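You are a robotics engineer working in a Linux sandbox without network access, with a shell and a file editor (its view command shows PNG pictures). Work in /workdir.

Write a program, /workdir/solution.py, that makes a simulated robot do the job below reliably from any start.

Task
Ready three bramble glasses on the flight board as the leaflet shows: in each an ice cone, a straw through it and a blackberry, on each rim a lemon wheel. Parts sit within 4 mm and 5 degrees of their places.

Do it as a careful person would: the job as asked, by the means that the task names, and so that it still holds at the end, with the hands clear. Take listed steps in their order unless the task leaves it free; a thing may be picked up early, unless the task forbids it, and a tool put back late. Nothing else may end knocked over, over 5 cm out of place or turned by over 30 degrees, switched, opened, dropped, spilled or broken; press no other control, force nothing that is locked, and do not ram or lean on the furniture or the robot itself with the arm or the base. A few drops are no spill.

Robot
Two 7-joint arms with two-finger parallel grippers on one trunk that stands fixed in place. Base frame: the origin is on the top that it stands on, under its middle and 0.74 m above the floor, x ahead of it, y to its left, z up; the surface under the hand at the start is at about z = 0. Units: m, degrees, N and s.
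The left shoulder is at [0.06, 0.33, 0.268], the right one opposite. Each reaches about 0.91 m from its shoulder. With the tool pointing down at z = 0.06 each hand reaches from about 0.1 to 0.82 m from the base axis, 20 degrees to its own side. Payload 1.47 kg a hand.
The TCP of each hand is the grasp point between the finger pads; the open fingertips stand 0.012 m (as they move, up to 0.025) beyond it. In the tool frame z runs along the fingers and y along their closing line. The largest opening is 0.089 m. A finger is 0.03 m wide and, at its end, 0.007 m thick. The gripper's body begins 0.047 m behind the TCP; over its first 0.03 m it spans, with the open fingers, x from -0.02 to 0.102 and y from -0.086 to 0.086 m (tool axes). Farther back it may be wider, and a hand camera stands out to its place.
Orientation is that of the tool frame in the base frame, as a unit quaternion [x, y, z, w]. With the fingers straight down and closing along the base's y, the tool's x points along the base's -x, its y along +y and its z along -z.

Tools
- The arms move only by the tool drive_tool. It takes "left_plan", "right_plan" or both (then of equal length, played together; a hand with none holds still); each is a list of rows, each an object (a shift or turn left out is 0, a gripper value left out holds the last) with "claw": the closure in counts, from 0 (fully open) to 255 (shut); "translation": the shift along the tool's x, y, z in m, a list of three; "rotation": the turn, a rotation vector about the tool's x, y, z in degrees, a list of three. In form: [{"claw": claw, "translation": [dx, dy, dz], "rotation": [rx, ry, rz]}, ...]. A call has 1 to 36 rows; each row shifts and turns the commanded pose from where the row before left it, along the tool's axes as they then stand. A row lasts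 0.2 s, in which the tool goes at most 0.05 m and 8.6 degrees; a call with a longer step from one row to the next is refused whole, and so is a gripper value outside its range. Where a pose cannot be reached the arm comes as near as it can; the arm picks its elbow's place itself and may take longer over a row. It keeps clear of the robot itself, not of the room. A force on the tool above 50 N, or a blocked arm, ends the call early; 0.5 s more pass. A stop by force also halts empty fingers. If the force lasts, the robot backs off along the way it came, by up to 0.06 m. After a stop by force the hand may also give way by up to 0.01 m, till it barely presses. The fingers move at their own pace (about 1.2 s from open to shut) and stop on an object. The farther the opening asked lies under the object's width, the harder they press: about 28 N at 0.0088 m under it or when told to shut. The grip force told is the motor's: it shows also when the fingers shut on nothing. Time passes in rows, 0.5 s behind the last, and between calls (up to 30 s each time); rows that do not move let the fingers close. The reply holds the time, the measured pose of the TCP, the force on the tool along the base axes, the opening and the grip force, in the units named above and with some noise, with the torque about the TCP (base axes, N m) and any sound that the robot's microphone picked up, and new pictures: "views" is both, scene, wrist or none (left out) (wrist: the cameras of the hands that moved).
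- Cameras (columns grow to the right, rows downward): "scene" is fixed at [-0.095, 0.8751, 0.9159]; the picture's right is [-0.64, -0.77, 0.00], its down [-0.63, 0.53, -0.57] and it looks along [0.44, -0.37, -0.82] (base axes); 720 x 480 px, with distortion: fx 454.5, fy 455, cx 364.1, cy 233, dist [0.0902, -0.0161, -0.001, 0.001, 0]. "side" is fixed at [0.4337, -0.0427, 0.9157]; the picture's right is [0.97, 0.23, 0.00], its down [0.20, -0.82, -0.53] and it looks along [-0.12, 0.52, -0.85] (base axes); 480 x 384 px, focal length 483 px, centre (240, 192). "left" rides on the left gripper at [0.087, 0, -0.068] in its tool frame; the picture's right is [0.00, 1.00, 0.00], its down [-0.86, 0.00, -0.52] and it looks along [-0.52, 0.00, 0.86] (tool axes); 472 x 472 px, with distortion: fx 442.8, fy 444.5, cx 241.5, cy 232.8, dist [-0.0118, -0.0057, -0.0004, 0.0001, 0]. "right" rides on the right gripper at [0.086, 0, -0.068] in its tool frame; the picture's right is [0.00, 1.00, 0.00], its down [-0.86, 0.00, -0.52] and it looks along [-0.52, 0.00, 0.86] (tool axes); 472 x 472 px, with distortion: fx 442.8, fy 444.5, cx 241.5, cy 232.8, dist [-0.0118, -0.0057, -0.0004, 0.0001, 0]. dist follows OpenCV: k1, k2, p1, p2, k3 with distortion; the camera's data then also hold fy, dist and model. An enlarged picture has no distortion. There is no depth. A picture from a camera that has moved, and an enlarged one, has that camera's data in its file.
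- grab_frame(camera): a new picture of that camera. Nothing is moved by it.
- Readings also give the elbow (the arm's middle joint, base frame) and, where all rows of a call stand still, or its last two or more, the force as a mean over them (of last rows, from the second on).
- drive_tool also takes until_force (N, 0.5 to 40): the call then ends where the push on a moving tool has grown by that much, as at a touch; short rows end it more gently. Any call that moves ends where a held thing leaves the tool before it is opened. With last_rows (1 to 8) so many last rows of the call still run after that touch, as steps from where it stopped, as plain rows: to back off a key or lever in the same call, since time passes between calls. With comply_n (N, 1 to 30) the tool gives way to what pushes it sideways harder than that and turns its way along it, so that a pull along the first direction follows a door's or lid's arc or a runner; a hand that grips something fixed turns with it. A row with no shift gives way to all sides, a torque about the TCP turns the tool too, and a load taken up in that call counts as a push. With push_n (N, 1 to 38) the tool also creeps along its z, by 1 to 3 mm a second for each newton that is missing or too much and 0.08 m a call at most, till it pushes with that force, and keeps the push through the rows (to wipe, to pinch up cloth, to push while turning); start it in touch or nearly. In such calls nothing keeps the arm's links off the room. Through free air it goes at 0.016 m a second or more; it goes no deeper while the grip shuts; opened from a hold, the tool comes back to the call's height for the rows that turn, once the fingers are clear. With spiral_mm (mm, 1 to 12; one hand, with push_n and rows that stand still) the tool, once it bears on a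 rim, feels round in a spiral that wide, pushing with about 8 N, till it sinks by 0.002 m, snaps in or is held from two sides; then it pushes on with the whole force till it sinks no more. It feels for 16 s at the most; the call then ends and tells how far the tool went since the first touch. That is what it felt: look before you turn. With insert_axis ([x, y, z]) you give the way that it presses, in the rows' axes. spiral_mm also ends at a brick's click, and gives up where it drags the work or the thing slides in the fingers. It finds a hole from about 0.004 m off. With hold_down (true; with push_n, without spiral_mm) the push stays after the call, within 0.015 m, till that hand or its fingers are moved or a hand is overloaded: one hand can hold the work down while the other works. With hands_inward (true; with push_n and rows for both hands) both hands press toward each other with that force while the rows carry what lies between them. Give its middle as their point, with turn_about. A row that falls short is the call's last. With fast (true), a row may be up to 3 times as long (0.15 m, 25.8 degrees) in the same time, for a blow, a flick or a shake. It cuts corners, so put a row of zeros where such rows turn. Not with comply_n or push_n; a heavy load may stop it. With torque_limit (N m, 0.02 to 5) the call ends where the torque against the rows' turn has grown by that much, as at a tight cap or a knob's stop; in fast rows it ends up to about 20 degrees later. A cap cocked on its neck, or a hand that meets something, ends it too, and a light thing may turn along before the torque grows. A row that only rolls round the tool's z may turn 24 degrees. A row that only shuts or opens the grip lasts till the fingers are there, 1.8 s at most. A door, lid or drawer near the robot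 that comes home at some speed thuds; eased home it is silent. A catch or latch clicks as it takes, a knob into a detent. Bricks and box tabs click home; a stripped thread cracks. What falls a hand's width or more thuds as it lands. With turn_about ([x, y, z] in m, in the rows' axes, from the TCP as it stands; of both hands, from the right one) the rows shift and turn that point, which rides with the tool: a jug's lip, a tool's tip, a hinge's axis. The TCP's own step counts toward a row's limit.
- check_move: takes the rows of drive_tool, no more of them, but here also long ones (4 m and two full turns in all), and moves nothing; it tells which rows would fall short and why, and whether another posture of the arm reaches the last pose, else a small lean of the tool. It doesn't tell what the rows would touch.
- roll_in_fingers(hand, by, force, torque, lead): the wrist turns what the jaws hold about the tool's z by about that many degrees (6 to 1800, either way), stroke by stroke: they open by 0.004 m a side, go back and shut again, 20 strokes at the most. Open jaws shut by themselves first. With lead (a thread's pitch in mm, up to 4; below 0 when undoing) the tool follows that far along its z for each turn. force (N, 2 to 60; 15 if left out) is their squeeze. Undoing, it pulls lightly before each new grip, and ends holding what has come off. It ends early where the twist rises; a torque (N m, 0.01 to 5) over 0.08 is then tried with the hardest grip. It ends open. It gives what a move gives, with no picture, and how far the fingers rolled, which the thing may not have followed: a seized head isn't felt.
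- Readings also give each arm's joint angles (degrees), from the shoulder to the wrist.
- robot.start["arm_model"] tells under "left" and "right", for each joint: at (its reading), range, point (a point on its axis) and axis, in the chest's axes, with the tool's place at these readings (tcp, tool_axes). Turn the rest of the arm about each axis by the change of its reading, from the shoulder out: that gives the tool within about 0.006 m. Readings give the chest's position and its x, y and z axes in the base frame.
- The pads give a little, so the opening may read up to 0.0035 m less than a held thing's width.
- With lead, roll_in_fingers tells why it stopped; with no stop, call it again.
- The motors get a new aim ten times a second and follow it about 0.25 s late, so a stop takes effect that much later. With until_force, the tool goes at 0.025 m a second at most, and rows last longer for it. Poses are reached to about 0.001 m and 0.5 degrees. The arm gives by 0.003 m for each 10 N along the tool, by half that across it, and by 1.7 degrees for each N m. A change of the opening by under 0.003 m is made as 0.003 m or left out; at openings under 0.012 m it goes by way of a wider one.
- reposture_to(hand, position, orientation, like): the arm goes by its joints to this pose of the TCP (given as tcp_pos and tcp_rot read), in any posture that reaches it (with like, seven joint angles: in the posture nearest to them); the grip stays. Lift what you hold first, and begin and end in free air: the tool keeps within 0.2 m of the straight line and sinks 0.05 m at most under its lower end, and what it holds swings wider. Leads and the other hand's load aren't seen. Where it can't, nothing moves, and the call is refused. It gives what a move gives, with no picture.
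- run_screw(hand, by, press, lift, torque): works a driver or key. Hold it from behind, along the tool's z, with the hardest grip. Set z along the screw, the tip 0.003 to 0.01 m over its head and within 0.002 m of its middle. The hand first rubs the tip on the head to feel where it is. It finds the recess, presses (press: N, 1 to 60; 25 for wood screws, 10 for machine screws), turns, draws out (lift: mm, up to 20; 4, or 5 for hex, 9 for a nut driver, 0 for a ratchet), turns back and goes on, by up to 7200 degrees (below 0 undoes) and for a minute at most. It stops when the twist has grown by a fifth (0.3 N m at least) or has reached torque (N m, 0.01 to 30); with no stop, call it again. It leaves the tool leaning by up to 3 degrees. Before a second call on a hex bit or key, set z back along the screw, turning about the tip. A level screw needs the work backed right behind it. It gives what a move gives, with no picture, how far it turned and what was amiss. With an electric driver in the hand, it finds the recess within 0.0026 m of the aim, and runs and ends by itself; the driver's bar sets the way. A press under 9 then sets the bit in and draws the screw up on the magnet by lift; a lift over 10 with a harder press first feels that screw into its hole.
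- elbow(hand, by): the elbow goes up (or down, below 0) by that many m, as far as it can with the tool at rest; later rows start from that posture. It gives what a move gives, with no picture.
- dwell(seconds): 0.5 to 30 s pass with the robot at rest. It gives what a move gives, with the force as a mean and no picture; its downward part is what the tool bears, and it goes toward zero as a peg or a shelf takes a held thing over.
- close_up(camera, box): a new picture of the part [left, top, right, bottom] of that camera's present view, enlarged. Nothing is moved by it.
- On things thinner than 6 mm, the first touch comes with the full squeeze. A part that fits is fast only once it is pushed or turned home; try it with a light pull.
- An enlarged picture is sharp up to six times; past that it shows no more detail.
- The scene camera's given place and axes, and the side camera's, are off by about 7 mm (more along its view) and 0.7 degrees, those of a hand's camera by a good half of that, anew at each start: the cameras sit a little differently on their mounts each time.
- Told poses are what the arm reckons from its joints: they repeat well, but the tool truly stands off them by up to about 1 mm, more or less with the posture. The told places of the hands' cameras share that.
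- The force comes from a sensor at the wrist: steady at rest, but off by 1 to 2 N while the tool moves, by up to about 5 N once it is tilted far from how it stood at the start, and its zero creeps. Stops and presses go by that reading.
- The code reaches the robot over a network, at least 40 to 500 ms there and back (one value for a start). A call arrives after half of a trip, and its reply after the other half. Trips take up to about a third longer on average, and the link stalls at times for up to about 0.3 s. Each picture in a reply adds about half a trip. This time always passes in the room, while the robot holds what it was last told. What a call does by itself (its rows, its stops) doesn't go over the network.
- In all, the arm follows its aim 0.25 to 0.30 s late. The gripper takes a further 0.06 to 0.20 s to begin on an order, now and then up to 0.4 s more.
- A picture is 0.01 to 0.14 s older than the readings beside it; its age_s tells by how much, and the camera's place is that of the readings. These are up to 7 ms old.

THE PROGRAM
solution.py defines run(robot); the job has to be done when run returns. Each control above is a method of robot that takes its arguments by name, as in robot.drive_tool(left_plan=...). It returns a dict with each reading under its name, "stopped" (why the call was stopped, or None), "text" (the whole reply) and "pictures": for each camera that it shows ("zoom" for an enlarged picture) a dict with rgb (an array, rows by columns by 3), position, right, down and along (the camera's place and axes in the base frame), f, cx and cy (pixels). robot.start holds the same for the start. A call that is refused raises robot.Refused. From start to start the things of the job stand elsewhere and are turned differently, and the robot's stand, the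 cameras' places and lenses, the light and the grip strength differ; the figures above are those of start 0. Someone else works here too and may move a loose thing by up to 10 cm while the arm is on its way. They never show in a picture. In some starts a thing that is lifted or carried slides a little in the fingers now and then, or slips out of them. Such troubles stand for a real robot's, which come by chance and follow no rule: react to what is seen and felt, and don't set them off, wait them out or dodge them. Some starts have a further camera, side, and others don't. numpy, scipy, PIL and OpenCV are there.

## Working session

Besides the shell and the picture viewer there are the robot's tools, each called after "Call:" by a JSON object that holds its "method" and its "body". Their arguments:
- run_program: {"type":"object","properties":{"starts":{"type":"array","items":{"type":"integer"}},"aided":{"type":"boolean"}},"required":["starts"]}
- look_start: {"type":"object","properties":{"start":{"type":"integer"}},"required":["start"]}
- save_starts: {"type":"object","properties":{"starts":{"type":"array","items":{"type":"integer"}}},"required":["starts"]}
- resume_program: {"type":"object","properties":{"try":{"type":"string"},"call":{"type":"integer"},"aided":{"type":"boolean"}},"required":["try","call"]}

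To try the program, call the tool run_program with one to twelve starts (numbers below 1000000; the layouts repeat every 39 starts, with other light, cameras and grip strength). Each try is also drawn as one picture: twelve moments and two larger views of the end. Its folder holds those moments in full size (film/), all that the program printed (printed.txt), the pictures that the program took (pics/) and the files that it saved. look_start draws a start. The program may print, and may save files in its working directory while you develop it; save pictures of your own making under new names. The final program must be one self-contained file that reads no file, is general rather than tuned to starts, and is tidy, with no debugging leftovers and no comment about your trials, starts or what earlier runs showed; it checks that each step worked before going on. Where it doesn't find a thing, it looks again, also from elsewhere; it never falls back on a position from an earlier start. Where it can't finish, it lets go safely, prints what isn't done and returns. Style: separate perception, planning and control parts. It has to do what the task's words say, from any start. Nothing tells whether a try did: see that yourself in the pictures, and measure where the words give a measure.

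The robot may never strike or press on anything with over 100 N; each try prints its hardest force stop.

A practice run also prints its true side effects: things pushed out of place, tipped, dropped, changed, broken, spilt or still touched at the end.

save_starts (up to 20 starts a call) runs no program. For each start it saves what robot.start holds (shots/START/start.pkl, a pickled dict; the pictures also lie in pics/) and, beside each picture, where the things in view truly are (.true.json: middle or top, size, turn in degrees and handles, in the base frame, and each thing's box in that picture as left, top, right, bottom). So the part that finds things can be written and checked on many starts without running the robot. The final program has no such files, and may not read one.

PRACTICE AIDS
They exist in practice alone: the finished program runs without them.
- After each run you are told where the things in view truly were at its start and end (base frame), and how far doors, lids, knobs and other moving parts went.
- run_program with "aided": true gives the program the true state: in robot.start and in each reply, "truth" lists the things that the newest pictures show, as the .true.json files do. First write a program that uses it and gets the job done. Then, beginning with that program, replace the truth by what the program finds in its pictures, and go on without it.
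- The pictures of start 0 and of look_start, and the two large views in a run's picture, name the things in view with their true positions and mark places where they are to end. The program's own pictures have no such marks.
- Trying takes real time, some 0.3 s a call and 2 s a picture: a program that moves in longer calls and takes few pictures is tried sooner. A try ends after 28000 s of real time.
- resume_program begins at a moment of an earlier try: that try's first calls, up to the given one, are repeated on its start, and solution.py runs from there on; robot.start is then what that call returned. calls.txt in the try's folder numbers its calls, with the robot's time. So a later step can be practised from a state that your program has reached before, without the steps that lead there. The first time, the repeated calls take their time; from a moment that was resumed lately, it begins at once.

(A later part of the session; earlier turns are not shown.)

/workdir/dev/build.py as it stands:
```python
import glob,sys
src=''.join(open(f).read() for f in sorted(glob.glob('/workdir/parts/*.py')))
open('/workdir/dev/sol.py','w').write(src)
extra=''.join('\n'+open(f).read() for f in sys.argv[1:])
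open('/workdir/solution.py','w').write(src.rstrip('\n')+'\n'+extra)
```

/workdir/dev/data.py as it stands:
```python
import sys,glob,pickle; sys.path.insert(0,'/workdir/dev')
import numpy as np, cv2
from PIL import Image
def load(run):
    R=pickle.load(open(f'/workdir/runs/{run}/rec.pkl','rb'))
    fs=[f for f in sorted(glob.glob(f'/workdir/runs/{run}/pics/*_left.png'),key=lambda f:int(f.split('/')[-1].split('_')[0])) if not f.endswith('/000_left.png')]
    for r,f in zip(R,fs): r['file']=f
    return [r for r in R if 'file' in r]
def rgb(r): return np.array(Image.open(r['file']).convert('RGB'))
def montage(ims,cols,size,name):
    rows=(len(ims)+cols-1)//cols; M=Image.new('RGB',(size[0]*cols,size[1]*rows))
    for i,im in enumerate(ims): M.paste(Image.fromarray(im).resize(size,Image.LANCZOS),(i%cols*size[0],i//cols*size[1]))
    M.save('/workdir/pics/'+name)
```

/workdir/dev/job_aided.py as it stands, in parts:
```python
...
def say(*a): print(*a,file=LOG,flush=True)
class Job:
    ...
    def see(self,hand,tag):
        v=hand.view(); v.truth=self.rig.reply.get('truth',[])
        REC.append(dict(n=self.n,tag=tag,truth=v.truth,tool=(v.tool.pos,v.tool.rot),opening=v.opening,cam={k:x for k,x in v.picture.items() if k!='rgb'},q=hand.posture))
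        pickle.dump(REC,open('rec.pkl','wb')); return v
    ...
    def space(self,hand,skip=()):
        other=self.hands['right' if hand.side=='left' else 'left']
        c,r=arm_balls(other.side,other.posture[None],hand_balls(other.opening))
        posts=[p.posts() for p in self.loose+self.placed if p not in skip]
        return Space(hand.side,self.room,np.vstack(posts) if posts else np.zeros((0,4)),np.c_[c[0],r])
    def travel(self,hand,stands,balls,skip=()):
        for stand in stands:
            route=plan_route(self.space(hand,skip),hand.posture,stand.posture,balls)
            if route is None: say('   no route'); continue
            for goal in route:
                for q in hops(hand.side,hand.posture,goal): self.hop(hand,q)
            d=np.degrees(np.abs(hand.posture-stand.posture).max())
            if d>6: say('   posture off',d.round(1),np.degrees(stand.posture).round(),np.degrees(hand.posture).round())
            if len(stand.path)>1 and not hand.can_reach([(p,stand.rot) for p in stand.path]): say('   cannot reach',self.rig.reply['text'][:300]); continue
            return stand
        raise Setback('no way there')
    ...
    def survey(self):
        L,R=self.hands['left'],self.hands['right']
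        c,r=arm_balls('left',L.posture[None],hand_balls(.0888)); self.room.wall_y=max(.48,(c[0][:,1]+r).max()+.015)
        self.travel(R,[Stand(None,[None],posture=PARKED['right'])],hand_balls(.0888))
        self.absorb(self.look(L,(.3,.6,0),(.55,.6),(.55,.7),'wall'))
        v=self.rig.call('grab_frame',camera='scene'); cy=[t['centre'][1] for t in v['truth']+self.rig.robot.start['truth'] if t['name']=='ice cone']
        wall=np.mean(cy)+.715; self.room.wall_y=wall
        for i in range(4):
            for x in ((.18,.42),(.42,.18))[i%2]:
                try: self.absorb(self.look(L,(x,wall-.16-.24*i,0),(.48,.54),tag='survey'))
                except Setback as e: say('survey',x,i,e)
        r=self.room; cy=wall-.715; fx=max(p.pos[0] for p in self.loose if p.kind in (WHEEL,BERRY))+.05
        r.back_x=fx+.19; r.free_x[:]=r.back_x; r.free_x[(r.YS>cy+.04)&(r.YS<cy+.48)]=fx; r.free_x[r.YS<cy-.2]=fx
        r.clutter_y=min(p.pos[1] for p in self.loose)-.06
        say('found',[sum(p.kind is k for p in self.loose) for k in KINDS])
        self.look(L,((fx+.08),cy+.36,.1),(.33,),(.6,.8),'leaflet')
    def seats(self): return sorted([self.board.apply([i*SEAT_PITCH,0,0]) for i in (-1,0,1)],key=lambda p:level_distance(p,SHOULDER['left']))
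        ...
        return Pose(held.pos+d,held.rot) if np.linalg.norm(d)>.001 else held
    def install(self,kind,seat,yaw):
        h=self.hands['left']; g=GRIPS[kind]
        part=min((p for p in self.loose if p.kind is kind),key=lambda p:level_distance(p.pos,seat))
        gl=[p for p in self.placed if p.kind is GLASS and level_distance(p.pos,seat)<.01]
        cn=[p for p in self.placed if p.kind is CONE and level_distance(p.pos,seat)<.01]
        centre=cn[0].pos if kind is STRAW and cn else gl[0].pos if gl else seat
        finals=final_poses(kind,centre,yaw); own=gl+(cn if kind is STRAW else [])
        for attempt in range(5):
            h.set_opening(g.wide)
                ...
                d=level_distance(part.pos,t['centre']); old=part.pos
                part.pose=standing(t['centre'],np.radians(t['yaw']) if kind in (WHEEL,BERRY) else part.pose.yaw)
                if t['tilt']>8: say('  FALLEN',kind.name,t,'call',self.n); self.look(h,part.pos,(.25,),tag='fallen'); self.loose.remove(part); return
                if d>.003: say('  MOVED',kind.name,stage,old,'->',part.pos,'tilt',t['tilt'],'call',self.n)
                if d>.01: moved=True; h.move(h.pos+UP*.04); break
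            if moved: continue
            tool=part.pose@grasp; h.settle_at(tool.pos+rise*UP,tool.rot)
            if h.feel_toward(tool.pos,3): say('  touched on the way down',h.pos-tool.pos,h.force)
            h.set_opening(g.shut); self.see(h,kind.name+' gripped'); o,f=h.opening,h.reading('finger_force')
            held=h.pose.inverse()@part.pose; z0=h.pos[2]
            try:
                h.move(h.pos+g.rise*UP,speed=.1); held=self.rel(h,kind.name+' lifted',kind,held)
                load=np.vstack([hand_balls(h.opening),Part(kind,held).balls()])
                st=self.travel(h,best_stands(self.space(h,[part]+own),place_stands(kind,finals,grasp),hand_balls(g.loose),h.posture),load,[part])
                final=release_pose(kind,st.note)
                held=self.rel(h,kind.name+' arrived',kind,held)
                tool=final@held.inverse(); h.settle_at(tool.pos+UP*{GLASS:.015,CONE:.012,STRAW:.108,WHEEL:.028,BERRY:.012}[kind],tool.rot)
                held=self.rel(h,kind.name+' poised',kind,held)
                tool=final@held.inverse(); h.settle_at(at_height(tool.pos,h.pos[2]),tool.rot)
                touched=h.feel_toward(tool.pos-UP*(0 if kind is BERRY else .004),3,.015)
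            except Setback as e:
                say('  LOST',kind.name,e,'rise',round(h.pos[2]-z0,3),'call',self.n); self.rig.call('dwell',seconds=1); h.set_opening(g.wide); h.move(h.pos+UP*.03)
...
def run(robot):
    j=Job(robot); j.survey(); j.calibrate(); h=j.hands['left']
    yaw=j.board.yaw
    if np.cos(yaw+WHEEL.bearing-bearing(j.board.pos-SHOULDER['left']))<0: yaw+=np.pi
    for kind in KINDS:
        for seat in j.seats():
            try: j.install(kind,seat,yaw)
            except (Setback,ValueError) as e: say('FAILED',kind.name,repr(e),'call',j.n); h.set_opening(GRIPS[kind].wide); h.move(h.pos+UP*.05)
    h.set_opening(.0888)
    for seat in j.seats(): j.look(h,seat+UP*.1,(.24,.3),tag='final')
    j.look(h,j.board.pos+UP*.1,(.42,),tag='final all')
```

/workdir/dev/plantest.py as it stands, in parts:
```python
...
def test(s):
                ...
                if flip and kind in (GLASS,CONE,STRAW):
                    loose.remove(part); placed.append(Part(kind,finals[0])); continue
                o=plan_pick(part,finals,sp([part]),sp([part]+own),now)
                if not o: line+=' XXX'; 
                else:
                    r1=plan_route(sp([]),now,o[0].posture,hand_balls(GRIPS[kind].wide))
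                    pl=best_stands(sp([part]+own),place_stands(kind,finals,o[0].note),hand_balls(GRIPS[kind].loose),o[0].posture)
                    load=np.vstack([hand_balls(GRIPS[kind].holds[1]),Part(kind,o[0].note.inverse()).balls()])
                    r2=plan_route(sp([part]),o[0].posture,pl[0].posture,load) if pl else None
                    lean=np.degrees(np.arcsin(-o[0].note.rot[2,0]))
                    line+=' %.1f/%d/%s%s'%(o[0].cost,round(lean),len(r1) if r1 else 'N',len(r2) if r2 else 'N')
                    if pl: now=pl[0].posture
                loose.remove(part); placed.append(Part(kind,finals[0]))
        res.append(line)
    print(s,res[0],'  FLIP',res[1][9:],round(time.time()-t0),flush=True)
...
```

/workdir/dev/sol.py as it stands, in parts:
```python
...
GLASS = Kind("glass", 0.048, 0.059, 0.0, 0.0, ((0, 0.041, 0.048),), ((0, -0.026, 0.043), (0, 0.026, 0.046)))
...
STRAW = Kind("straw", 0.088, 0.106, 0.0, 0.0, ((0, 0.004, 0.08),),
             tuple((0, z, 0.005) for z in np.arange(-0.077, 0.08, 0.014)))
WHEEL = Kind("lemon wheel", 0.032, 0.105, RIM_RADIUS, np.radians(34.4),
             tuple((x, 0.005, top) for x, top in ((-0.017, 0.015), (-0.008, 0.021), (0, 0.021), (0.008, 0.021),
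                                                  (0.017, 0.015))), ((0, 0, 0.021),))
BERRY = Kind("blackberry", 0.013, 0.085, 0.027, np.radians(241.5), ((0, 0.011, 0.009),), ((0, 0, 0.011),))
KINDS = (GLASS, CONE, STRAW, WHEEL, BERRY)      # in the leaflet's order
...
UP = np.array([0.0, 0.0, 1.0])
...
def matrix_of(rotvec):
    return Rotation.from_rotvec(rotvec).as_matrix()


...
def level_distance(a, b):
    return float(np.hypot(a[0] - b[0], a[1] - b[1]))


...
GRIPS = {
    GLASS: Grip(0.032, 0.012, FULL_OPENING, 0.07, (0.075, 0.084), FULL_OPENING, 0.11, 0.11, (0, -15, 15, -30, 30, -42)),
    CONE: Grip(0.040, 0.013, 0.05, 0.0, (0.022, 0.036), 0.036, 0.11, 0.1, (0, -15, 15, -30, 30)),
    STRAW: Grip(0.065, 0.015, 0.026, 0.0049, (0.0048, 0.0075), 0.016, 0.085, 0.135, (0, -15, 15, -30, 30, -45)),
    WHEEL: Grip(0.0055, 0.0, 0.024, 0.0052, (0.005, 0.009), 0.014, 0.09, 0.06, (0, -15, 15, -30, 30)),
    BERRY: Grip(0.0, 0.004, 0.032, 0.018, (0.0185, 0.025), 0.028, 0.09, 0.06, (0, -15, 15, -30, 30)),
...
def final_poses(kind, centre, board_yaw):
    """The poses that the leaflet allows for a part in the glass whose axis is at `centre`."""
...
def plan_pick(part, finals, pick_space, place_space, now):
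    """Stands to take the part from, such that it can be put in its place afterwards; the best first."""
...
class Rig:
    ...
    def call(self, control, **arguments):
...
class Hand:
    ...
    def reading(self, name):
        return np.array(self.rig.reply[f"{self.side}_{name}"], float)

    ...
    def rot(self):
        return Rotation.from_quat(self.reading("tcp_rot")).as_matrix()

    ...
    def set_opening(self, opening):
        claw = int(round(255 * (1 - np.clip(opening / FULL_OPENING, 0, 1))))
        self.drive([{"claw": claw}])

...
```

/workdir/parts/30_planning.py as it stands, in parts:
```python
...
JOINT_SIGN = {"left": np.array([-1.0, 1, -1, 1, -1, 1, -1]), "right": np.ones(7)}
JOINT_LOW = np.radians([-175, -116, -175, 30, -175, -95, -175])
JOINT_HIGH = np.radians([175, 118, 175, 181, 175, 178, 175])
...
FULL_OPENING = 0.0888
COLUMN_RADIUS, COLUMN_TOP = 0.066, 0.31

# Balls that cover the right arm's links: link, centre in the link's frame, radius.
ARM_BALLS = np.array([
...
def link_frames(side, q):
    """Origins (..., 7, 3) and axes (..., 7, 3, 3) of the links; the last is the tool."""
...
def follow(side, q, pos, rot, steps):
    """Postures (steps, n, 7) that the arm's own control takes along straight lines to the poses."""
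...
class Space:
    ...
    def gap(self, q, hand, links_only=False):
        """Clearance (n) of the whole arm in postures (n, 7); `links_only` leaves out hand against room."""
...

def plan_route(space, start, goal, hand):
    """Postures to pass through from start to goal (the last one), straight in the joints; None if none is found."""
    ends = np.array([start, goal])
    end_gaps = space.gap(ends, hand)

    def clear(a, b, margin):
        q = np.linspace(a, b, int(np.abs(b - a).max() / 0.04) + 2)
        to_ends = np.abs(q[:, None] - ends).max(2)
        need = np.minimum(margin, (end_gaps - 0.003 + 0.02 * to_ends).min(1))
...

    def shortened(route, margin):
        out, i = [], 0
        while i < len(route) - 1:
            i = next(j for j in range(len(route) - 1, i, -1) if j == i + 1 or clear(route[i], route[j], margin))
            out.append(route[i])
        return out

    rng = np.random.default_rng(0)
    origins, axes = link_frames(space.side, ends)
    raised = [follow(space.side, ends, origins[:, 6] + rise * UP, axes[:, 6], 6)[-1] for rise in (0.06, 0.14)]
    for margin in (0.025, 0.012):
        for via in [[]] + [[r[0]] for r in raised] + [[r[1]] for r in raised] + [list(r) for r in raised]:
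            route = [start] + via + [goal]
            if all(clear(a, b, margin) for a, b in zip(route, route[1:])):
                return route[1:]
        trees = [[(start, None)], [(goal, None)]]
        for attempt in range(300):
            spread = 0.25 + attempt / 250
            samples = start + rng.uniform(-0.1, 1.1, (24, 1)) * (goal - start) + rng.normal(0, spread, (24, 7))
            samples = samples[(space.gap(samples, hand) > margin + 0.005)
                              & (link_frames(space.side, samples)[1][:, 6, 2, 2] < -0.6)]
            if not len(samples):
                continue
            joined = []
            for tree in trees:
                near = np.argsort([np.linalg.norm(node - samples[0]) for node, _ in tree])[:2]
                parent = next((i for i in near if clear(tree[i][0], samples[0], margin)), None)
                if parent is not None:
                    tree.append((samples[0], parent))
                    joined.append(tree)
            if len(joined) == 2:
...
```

View /workdir/runs/016_start2/film.png

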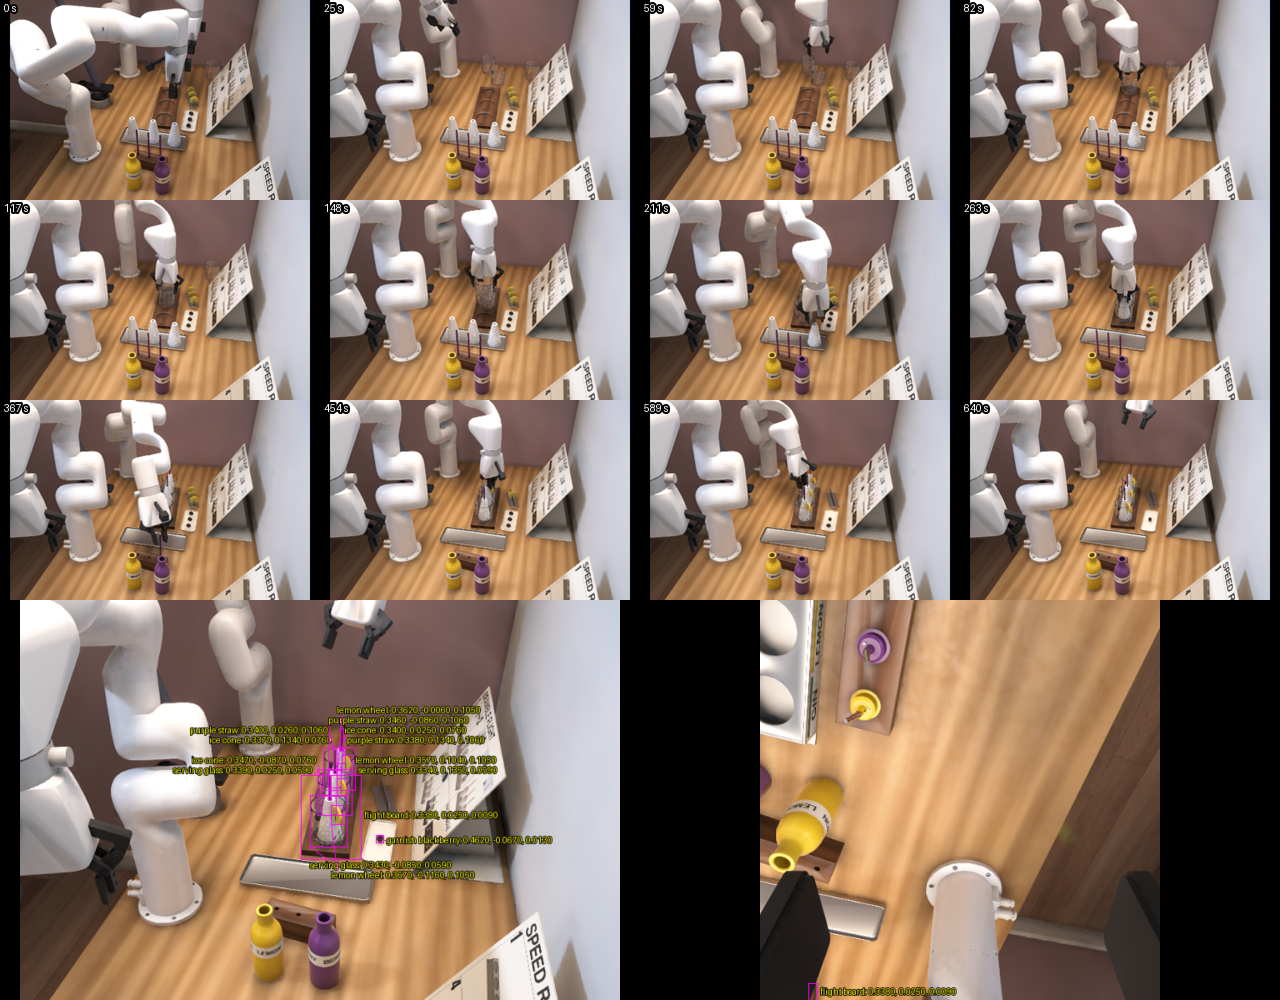

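```bash
cd /workdir && python3 - <<'EOF'
p='parts/30_planning.py'; s=open(p).read()
s=s.replace("JOINT_LOW = np.radians([-175, -116, -175, 30, -175, -95, -175])","JOINT_LOW = np.radians([-175, -116, -175, 30, -175, 6, -175])     # the wrist is never bent through straight")
old=s[s.index("def plan_route("):s.index("    rng = np.random.default_rng(0)")]
new='''def tilts(side, q, upright):
    """How far from the vertical the tool-frame direction `upright` points in postures q (n, 7)."""
    return np.arccos(np.clip((link_frames(side, q)[1][:, 6] @ upright)[:, 2], -1, 1))


def levelled(side, q, upright):
    """The postures near q (n, 7) that have the TCP at the same place and `upright` vertical."""
    origins, axes = link_frames(side, q)
    turn = np.cross(axes[:, 6] @ upright, UP) / np.sinc(tilts(side, q, upright) / np.pi)[:, None]
    return follow(side, q, origins[:, 6], matrix_of(turn) @ axes[:, 6], 5)[-1]


def plan_route(space, start, goal, hand, upright=None):
    """Postures to pass through from start to goal (the last one), straight in the joints; None if none is found.

    With `upright`, that direction of the tool frame keeps near the vertical all the way."""
    ends = np.array([start, goal])
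    end_gaps = space.gap(ends, hand)
    most_tilt = None if upright is None else CARRY_TILT + tilts(space.side, ends, upright).max()

    def way(a, b):
        if upright is None or tilts(space.side, np.linspace(a, b, 12), upright).max() < most_tilt / 2:
            return [b]
        between = np.linspace(a, b, int(np.abs(b - a).max() / 0.7) + 3)[1:-1]
        return list(levelled(space.side, between, upright)) + [b]

    def clear(a, b, margin):
        stops = [a] + way(a, b)
        q = np.concatenate([np.linspace(c, d, int(np.abs(d - c).max() / 0.04) + 2) for c, d in zip(stops, stops[1:])])
        if upright is not None and tilts(space.side, q, upright).max() > most_tilt:
            return False
        to_ends = np.abs(q[:, None] - ends).max(2)
        need = np.minimum(margin, (end_gaps - 0.003 + 0.02 * to_ends).min(1))
        coarse = slice(None, None, 5)
        return (space.gap(q[coarse], hand) > need[coarse]).all() and (space.gap(q, hand) > need).all()

    def shortened(route, margin):
        out, i = [], 0
        while i < len(route) - 1:
            j = next(j for j in range(len(route) - 1, i, -1) if j == i + 1 or clear(route[i], route[j], margin))
            out += way(route[i], route[j])
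            i = j
        return out

'''
s=s.replace(old,new)
s=s.replace("                return route[1:]\n","                return shortened(route, margin)\n")
s=s.replace('''            samples = samples[(space.gap(samples, hand) > margin + 0.005)
                              & (link_frames(space.side, samples)[1][:, 6, 2, 2] < -0.6)]
            if not len(samples):
''','''            samples = samples[link_frames(space.side, samples)[1][:, 6, 2, 2] < -0.6]
            if upright is not None and len(samples):
                samples = levelled(space.side, samples, upright)
            if len(samples):
                samples = samples[space.gap(samples, hand) > margin + 0.005]
            if not len(samples):
''')
s=s.replace("COLUMN_RADIUS, COLUMN_TOP = 0.066, 0.31\n","COLUMN_RADIUS, COLUMN_TOP = 0.066, 0.31\nCARRY_TILT = np.radians(10)\n")
open(p,'w').write(s)
p='dev/plantest.py'; s=open(p).read()
s=s.replace("pl[0].posture,load) if pl","pl[0].posture,load,o[0].rot.T@UP) if pl")
open(p,'w').write(s)
p='dev/job_aided.py'; s=open(p).read()
s=s.replace("def travel(self,hand,stands,balls,skip=()):","def travel(self,hand,stands,balls,skip=(),upright=None):").replace("stand.posture,balls)\n","stand.posture,balls,upright)\n").replace("h.posture),load,[part])","h.posture),load,[part],h.rot.T@UP)")
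open(p,'w').write(s)
EOF
python3 dev/build.py; export OMP_NUM_THREADS=1; (python3 dev/plantest.py $(seq 0 19) > pics/pt1.txt 2>&1 &) ; (python3 dev/plantest.py $(seq 20 38) > pics/pt2.txt 2>&1 &); python3 - <<'EOF'
import sys; sys.path.insert(0,'dev')
from data import *
R=load('016_start4')
ims=[rgb(r) for r in R if r['tag'] in('wall','survey','calib')]
montage(ims[:12],4,(354,354),'sv.png')
print([r['tag'] for r in R[:16]])
EOF
```

```text
['wall', 'survey', 'survey', 'survey', 'survey', 'survey', 'survey', 'survey', 'survey', 'leaflet', 'calib', 'calib', 'calib', 'calib', 'calib', 'glass hover']
```

View /workdir/pics/sv.png

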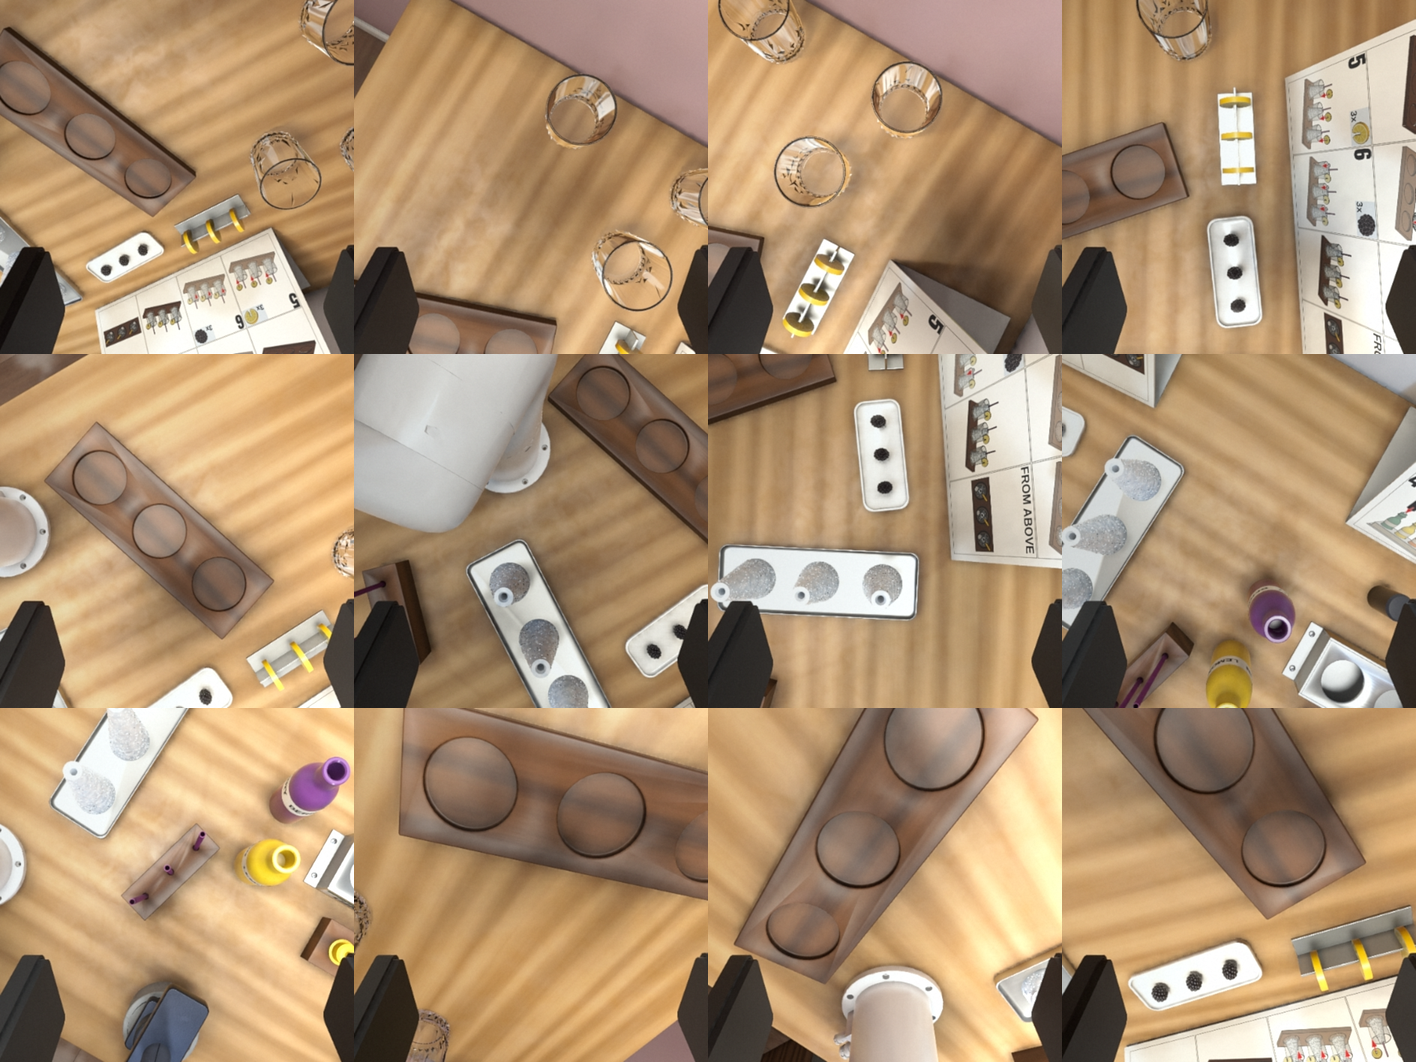

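```bash
cd /workdir && python3 - <<'EOF'
import sys; sys.path.insert(0,'dev')
from data import *
R=load('014_start1')
ims=[]
for k in ('glass','ice cone','straw','lemon wheel','blackberry'):
    for t in ('hover','near','arrived','poised','placed'):
        c=[r for r in R if r['tag']==k+' '+t]
        ims.append(rgb(c[-1]))
montage(ims,5,(300,300),'cl.png')
EOF
```

```text
(no output)
```

View /workdir/pics/cl.png

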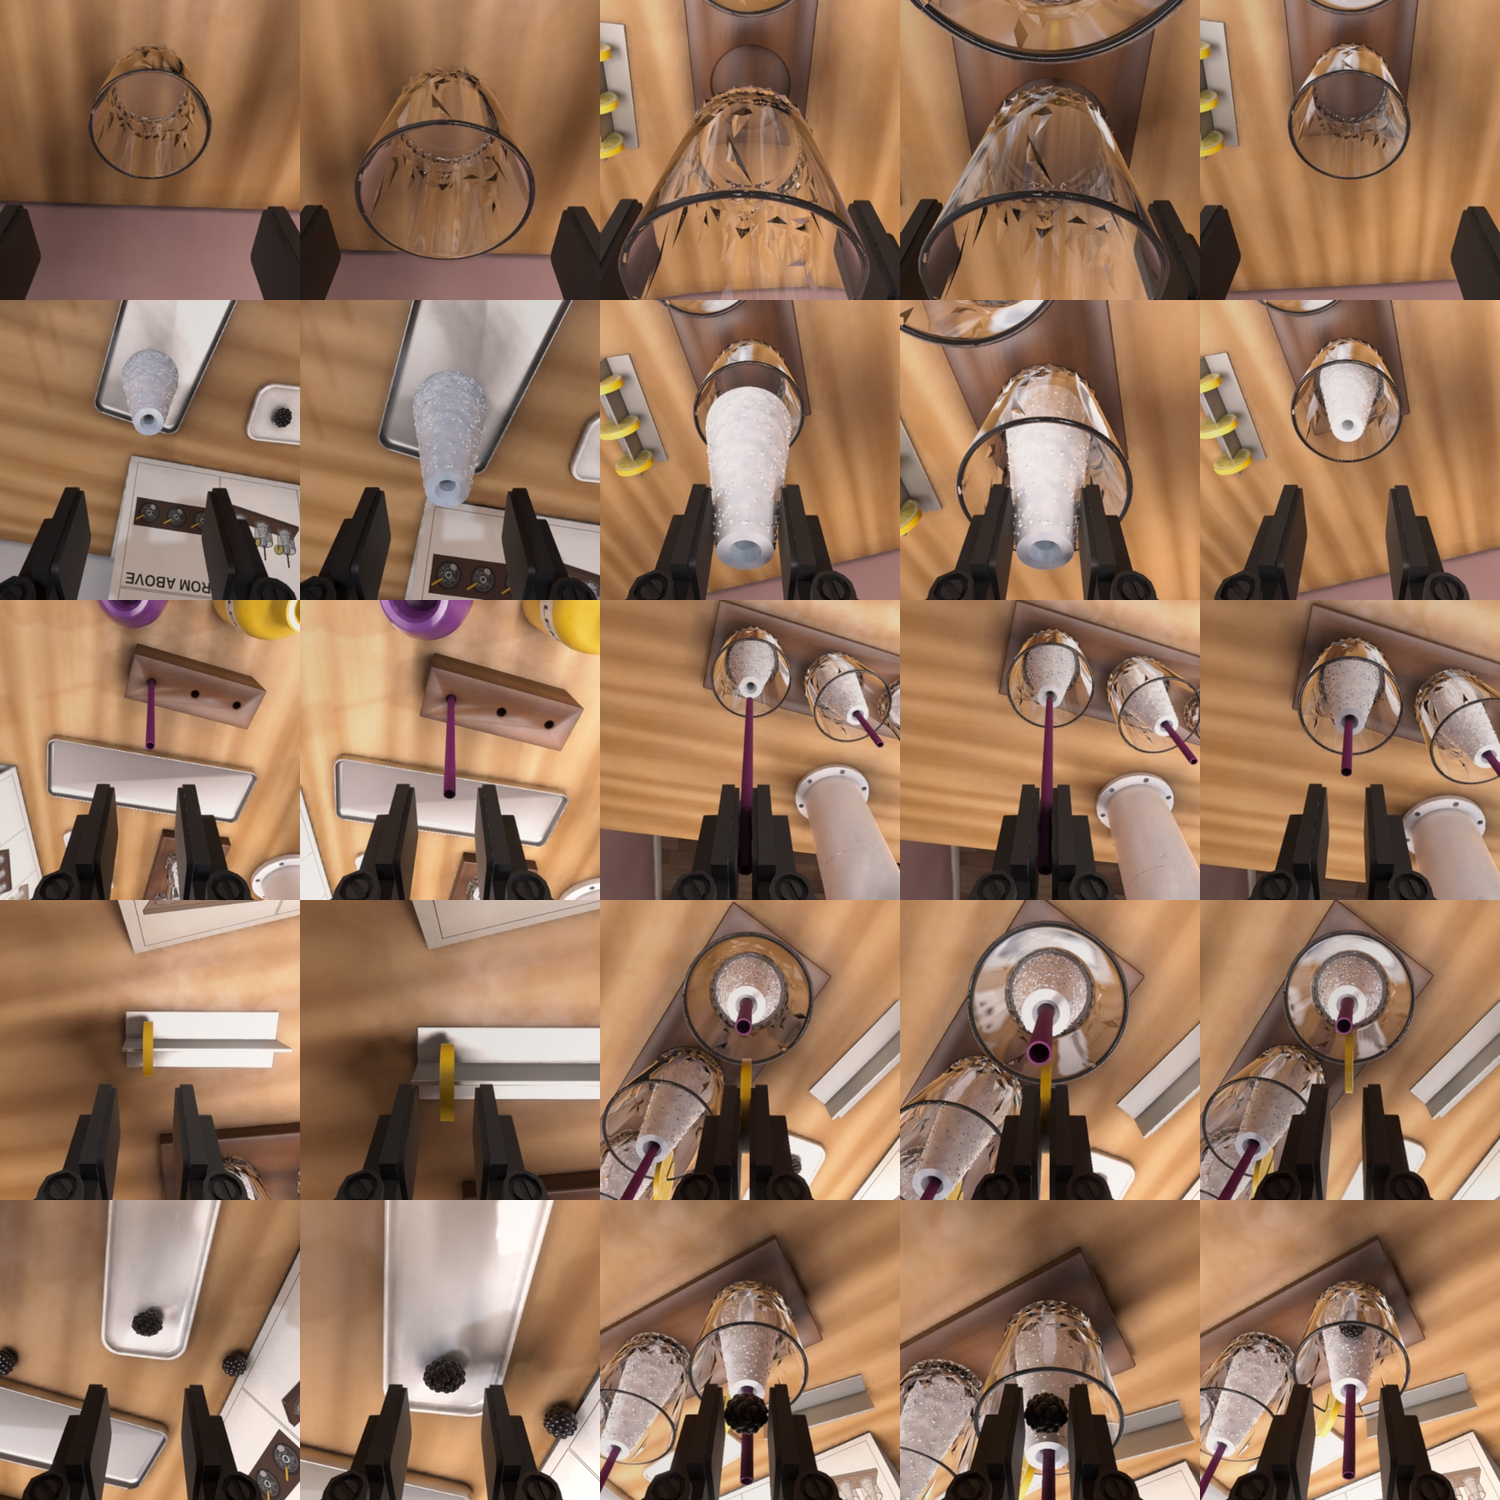

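```bash
cd /workdir && sleep 240; cat pics/pt1.txt pics/pt2.txt | grep -E 'XXX|N|Error|missing' | cut -c1-260; cat pics/pt1.txt pics/pt2.txt | awk '{printf "%s:%s ", $1,$NF}'; head -5 pics/pt1.txt | cut -c1-260
```

```text
4  |  1.2/15/14 1.3/15/14 1.3/0/11 |  1.0/15/11 0.8/0/11 0.4/0/11 |  1.2/0/11 0.9/0/11 0.6/0/11 |  6.9/0/12 3.6/0/25 2.1/0/23 |  3.5/15/22 3.4/15/32 3.3/15/22   FLIP  |  3.0/-15/17 2.6/-15/12 1.9/0/21 |  XXX 4.6/0/27 3.5/0/21 6
6  |  1.2/15/11 0.9/0/14 1.0/-15/11 |  0.9/15/11 0.5/0/11 0.3/0/11 |  1.6/15/12 0.8/0/11 0.6/0/11 |  2.7/-15/16 2.7/0/22 1.9/15/21 |  7.3/0/25 4.1/0/22 3.1/0/21   FLIP  |  XXX 2.8/0/12 2.0/0/22 |  3.4/15/22 3.3/15/22 3.2/0/22 6
12  |  0.9/15/11 1.2/-15/12 0.6/0/11 |  1.3/-15/11 0.8/0/11 0.7/0/11 |  2.4/30/13 2.0/-15/14 1.0/-15/11 |  XXX 2.7/0/12 1.9/0/22 |  3.7/15/21 3.4/0/11 3.3/0/11   FLIP  |  2.9/0/13 2.4/0/11 1.7/0/11 |  7.9/0/12 4.4/0/12 3.6/0/22 7
22  |  1.7/-42/11 0.5/0/11 0.5/0/11 |  1.1/15/14 0.8/0/13 0.6/0/11 |  1.8/15/11 1.6/-15/13 0.9/-15/11 |  XXX 2.1/0/14 1.9/-15/32 |  3.7/15/21 3.5/15/11 3.4/0/11   FLIP  |  3.1/0/11 1.8/0/11 2.3/0/11 |  7.0/0/12 4.2/0/22 3.8/-15/26 7
35  |  1.0/15/11 1.3/30/14 1.4/0/11 |  1.1/-15/13 1.3/0/13 0.7/0/11 |  1.3/0/11 1.3/0/11 0.7/0/11 |  2.9/15/11 2.4/0/11 1.6/0/11 |  XXX 5.4/0/12 3.8/0/25   FLIP  |  6.7/0/12 4.1/0/22 2.1/0/22 |  3.7/15/21 3.5/15/11 3.4/0/11 6
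37 missing {'serving glass': 2, 'ice cone': 3, 'purple straw': 3, 'lemon wheel': 3, 'garnish blackberry': 3}
[[:0.56] [:0.39]] 0:5 1:7 2:5 3:5 4:6 5:6 6:6 7:7 8:5 9:6 10:7 11:7 12:7 13:6 14:7 15:5 16:7 17:6 18:8 19:7 [[:0.56] [:0.39]] 20:7 21:7 22:7 23:6 24:6 25:6 26:6 27:6 28:7 29:8 30:6 31:6 32:7 33:6 34:11 35:6 36:7 37:3} 37:7 38:7 [[ 0.05 -0.28  0.56]
 [ 0.16 -0.69  0.39]]
0  |  0.5/0/11 0.5/0/11 0.5/0/11 |  0.9/0/11 0.3/0/12 0.6/0/11 |  1.2/0/11 1.2/0/11 0.6/0/13 |  2.4/0/12 2.3/0/22 1.7/0/22 |  3.5/0/21 3.4/0/11 3.1/0/21   FLIP  |  2.2/0/11 2.2/0/11 1.6/0/11 |  4.1/0/12 3.5/0/22 3.1/0/22 5
1  |  1.1/-15/11 0.8/-15/11 0.6/0/11 |  1.3/0/12 1.0/0/13 0.5/0/11 |  1.2/0/11 1.2/0/11 0.9/0/13 |  2.5/0/11 2.6/0/21 2.0/-15/15 |  5.0/0/14 4.4/0/24 3.2/0/22   FLIP  |  3.6/0/14 3.0/0/22 1.7/-15/22 |  3.4/15/21 3.2/15/21 3.1/0/11 7
2  |  0.2/0/11 1.1/0/12 0.4/0/12 |  0.5/0/11 0.6/0/11 0.5/0/11 |  1.4/-15/13 1.8/-30/11 1.0/-30/11 |  2.3/0/11 2.3/0/11 1.6/0/21 |  3.8/-15/22 3.6/-15/22 4.5/0/25   FLIP  |  2.4/0/13 2.4/0/23 1.6/0/21 |  3.5/0/21 3.8/15/14 3.2/15/11 5
```

```bash
cd /workdir && python3 - <<'EOF'
p='dev/job_aided.py'; s=open(p).read()
s=s.replace("h.set_opening(g.shut); self.see(h,kind.name+' gripped')","self.close(h,kind); self.see(h,kind.name+' gripped')")
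s=s.replace("    def install(self,kind,seat,yaw):",'''    def close(self,h,kind):
        if kind not in (STRAW,WHEEL): return h.set_opening(GRIPS[kind].shut)
        out=[]; asks=[5.2]*6+[4.5]*6 if kind is STRAW else [6.3]*8
        for k,a in enumerate(asks+asks[:1]*0):
            if k: h.set_opening(.013+.0037*k%.011)
            h.set_opening(a/1000); out.append('%.1f/%.1f'%(h.opening*1000,h.reading('finger_force')))
            if h.reading('finger_force')>10: break
        if kind is WHEEL:
            for k in range(8):
                if h.reading('finger_force')>1.2: break
                h.set_opening(.013+.0037*k%.011); h.set_opening(.0063); out.append('%.1f/%.1f'%(h.opening*1000,h.reading('finger_force')))
        say('  close',kind.name,*out)
    def direction(self):
        h=self.hands['left']; costs=[]
        for yaw in (self.board.yaw,self.board.yaw+np.pi):
            c=0
            for kind in (WHEEL,BERRY):
                for seat in self.seats():
                    part=min((p for p in self.loose if p.kind is kind),key=lambda p:level_distance(p.pos,seat))
                    own=[p for p in self.placed if p.kind is GLASS and level_distance(p.pos,seat)<.01]
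                    o=plan_pick(part,final_poses(kind,seat,yaw),self.space(h,[part]),self.space(h,[part]+own),h.posture)
                    c+=o[0].cost if o else 30
            costs.append((c,yaw))
        say('direction',costs); return min(costs)[1]
    def install(self,kind,seat,yaw):''')
s=s.replace("    for kind in KINDS:\n        for seat in j.seats():","    for kind in KINDS:\n        if kind is WHEEL: yaw=j.direction()\n        for seat in j.seats():")
s=s.replace("v=self.rig.call('grab_frame',camera='scene'); cy=[t['centre'][1] for t in v['truth']+self.rig.robot.start['truth'] if t['name']=='ice cone']","v=self.rig.call('grab_frame',camera='scene'); cy=[t['centre'][1] for t in v['truth']+self.rig.robot.start['truth'] if t['name']=='ice cone']")
s=s.replace("if d>6: say(","if d>25: say(")
open(p,'w').write(s)
EOF
python3 dev/build.py dev/job_aided.py
```

```text
(no output)
```

Call:
{"method": "run_program", "body": {"starts": [6,12,22,42], "aided": true}}

```text
start 6: the program ran to its end; ended at 710 s after 696 calls; force stops 0; side effects: fl berry2 broken; picture: runs/025_start6/film.png
truly, at the start (base frame, m): flight board middle [0.157, 0.562, 0.009], turned 41.0 degrees; serving glass middle [0.156, 0.815, 0.048], turned 8.0 degrees; ice cone middle [0.236, 0.334, 0.054], turned -94.0 degrees; purple straw middle [0.172, 0.169, 0.088], turned -76.0 degrees; garnish blackberry middle [0.381, 0.549, 0.013], turned 1.0 degrees; lemon wheel middle [0.447, 0.722, 0.032], turned 1.0 degrees; serving glass middle [0.424, 0.821, 0.048], turned -43.0 degrees; ice cone middle [0.325, 0.327, 0.054], turned -24.0 degrees; purple straw middle [0.215, 0.181, 0.088], turned -76.0 degrees; garnish blackberry middle [0.39, 0.504, 0.013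], turned 10.0 degrees; lemon wheel middle [0.447, 0.677, 0.032], turned 1.0 degrees; serving glass middle [0.4, 0.946, 0.048], turned 18.0 degrees; ice cone middle [0.415, 0.32, 0.054], turned 46.0 degrees; purple straw middle [0.259, 0.192, 0.088], turned -76.0 degrees; garnish blackberry middle [0.399, 0.459, 0.013], turned 19.0 degrees; lemon wheel middle [0.448, 0.632, 0.032], turned 1.0 degrees
truly, at the end (base frame, m): flight board middle [0.157, 0.562, 0.009], turned 41.0 degrees; serving glass middle [0.074, 0.49, 0.059], turned 71.0 degrees; ice cone middle [0.074, 0.492, 0.076], turned -34.0 degrees; purple straw middle [0.075, 0.491, 0.106], turned -18.0 degrees; garnish blackberry middle [0.076, 0.464, 0.077], turned 41.0 degrees; lemon wheel middle [0.251, 0.673, 0.105], turned -105.0 degrees; serving glass middle [0.157, 0.562, 0.059], turned -67.0 degrees; ice cone middle [0.157, 0.564, 0.076], turned 25.0 degrees; purple straw middle [0.239, 0.636, 0.106], turned -5.0 degrees; garnish blackberry middle [0.162, 0.536, 0.072], turned 12.0 degrees; lemon wheel middle [0.167, 0.6, 0.105], turned 75.0 degrees; serving glass middle [0.24, 0.635, 0.059], turned -5.0 degrees; ice cone middle [0.24, 0.637, 0.076], turned 86.0 degrees; purple straw middle [0.153, 0.678, 0.014], turned 162.0 degrees; garnish blackberry middle [0.248, 0.61, 0.072], turned 5.0 degrees; lemon wheel middle [0.084, 0.528, 0.105], turned -105.0 degrees

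start 12: the program ran to its end; ended at 707 s after 657 calls; force stops 0; side effects: none; picture: runs/025_start12/film.png
truly, at the start (base frame, m): flight board middle [0.18, 0.104, 0.009], turned 97.0 degrees; serving glass middle [0.238, 0.383, 0.048], turned 102.0 degrees; ice cone middle [0.277, -0.166, 0.054], turned -96.0 degrees; purple straw middle [0.227, -0.313, 0.088], turned -91.0 degrees; garnish blackberry middle [0.453, 0.106, 0.013], turned 15.0 degrees; lemon wheel middle [0.484, 0.278, 0.032], turned -6.0 degrees; serving glass middle [0.336, 0.167, 0.048], turned 33.0 degrees; ice cone middle [0.367, -0.175, 0.054], turned -26.0 degrees; purple straw middle [0.272, -0.314, 0.088], turned -91.0 degrees; garnish blackberry middle [0.472, 0.064, 0.013], turned 24.0 degrees; lemon wheel middle [0.48, 0.234, 0.032], turned -6.0 degrees; serving glass middle [0.489, 0.414, 0.048], turned 165.0 degrees; ice cone middle [0.456, -0.185, 0.054], turned 44.0 degrees; purple straw middle [0.317, -0.316, 0.088], turned -91.0 degrees; garnish blackberry middle [0.491, 0.022, 0.013], turned 33.0 degrees; lemon wheel middle [0.475, 0.189, 0.032], turned -6.0 degrees
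truly, at the end (base frame, m): flight board middle [0.18, 0.104, 0.009], turned 97.0 degrees; serving glass middle [0.18, 0.104, 0.059], turned 37.0 degrees; ice cone middle [0.167, 0.213, 0.076], turned 7.0 degrees; purple straw middle [0.285, 0.204, 0.013], turned -87.0 degrees; garnish blackberry middle [0.191, 0.203, 0.09], turned 65.0 degrees; lemon wheel middle [0.484, 0.278, 0.032], turned -6.0 degrees; serving glass middle [0.166, 0.213, 0.059], turned 97.0 degrees; ice cone middle [0.178, 0.104, 0.076], turned 37.0 degrees; purple straw middle [0.178, 0.104, 0.106], turned 21.0 degrees; garnish blackberry middle [0.206, 0.096, 0.081], turned 71.0 degrees; lemon wheel middle [0.48, 0.234, 0.032], turned -6.0 degrees; serving glass middle [0.193, -0.005, 0.059], turned 97.0 degrees; ice cone middle [0.193, -0.005, 0.076], turned 52.0 degrees; purple straw middle [0.193, -0.006, 0.106], turned -23.0 degrees; garnish blackberry middle [0.219, -0.013, 0.083], turned 61.0 degrees; lemon wheel middle [0.139, 0.242, 0.105], turned 131.0 degrees

start 22: the program ran to its end; ended at 852 s after 650 calls; force stops 0; side effects: none; picture: runs/025_start22/film.png
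truly, at the start (base frame, m): flight board middle [0.169, 0.09, 0.009], turned 110.0 degrees; serving glass middle [0.16, 0.443, 0.048], turned 12.0 degrees; ice cone middle [0.241, -0.183, 0.054], turned -91.0 degrees; purple straw middle [0.279, -0.317, 0.088], turned -73.0 degrees; garnish blackberry middle [0.373, 0.029, 0.013], turned -30.0 degrees; lemon wheel middle [0.413, 0.199, 0.032], turned -7.0 degrees; serving glass middle [0.411, 0.29, 0.048], turned -90.0 degrees; ice cone middle [0.331, -0.183, 0.054], turned -21.0 degrees; purple straw middle [0.322, -0.304, 0.088], turned -73.0 degrees; garnish blackberry middle [0.357, -0.015, 0.013], turned -21.0 degrees; lemon wheel middle [0.407, 0.155, 0.032], turned -7.0 degrees; serving glass middle [0.34, 0.408, 0.048], turned -128.0 degrees; ice cone middle [0.421, -0.184, 0.054], turned 49.0 degrees; purple straw middle [0.365, -0.291, 0.088], turned -73.0 degrees; garnish blackberry middle [0.341, -0.058, 0.013], turned -12.0 degrees; lemon wheel middle [0.402, 0.11, 0.032], turned -7.0 degrees
truly, at the end (base frame, m): flight board middle [0.169, 0.09, 0.009], turned 110.0 degrees; serving glass middle [0.132, 0.193, 0.059], turned -40.0 degrees; ice cone middle [0.133, 0.192, 0.076], turned -174.0 degrees; purple straw middle [0.229, 0.19, 0.057], turned -60.0 degrees; garnish blackberry middle [0.161, 0.155, 0.027], turned -169.0 degrees; lemon wheel middle [0.237, -0.035, 0.105], turned -36.0 degrees; serving glass middle [0.169, 0.09, 0.059], turned -130.0 degrees; ice cone middle [0.169, 0.089, 0.076], turned 5.0 degrees; purple straw middle [0.17, 0.088, 0.106], turned 20.0 degrees; garnish blackberry middle [0.357, -0.015, 0.013], turned -21.0 degrees; lemon wheel middle [0.164, 0.17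, 0.105], turned -36.0 degrees; serving glass middle [0.204, -0.013, 0.059], turned 169.0 degrees; ice cone middle [0.206, -0.016, 0.076], turned 22.0 degrees; purple straw middle [0.302, 0.018, 0.058], turned -99.0 degrees; garnish blackberry middle [0.18, -0.004, 0.07], turned -105.0 degrees; lemon wheel middle [0.2, 0.066, 0.105], turned -36.0 degrees

start 42: the program ran to its end; ended at 766 s after 720 calls; force stops 0; side effects: none; picture: runs/025_start42/film.png
truly, at the start (base frame, m): flight board middle [0.268, 0.226, 0.009], turned 90.0 degrees; serving glass middle [0.089, 0.462, 0.048], turned 22.0 degrees; ice cone middle [0.255, -0.021, 0.054], turned -92.0 degrees; purple straw middle [0.264, -0.154, 0.088], turned -70.0 degrees; garnish blackberry middle [0.387, 0.176, 0.013], turned 15.0 degrees; lemon wheel middle [0.443, 0.359, 0.032], turned -16.0 degrees; serving glass middle [0.419, 0.491, 0.048], turned -44.0 degrees; ice cone middle [0.345, -0.025, 0.054], turned -22.0 degrees; purple straw middle [0.306, -0.138, 0.088], turned -70.0 degrees; garnish blackberry middle [0.407, 0.135, 0.013], turned 24.0 degrees; lemon wheel middle [0.43, 0.316, 0.032], turned -16.0 degrees; serving glass middle [0.254, 0.528, 0.048], turned -88.0 degrees; ice cone middle [0.435, -0.029, 0.054], turned 48.0 degrees; purple straw middle [0.348, -0.123, 0.088], turned -70.0 degrees; garnish blackberry middle [0.426, 0.093, 0.013], turned 33.0 degrees; lemon wheel middle [0.417, 0.273, 0.032], turned -16.0 degrees
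truly, at the end (base frame, m): flight board middle [0.268, 0.226, 0.009], turned 90.0 degrees; serving glass middle [0.268, 0.226, 0.059], turned -120.0 degrees; ice cone middle [0.267, 0.336, 0.076], turned -60.0 degrees; purple straw middle [0.268, 0.117, 0.106], turned -45.0 degrees; garnish blackberry middle [0.291, 0.322, 0.082], turned 51.0 degrees; lemon wheel middle [0.246, 0.148, 0.105], turned -56.0 degrees; serving glass middle [0.268, 0.116, 0.059], turned -135.0 degrees; ice cone middle [0.267, 0.226, 0.076], turned -16.0 degrees; purple straw middle [0.14, 0.288, 0.003], turned 15.0 degrees; garnish blackberry middle [0.292, 0.214, 0.083], turned 62.0 degrees; lemon wheel middle [0.246, 0.258, 0.105], turned -56.0 degrees; serving glass middle [0.268, 0.337, 0.059], turned -120.0 degrees; ice cone middle [0.267, 0.116, 0.076], turned 45.0 degrees; purple straw middle [0.267, 0.335, 0.106], turned -31.0 degrees; garnish blackberry middle [0.292, 0.104, 0.08], turned 55.0 degrees; lemon wheel middle [0.246, 0.368, 0.105], turned -55.0 degrees
```

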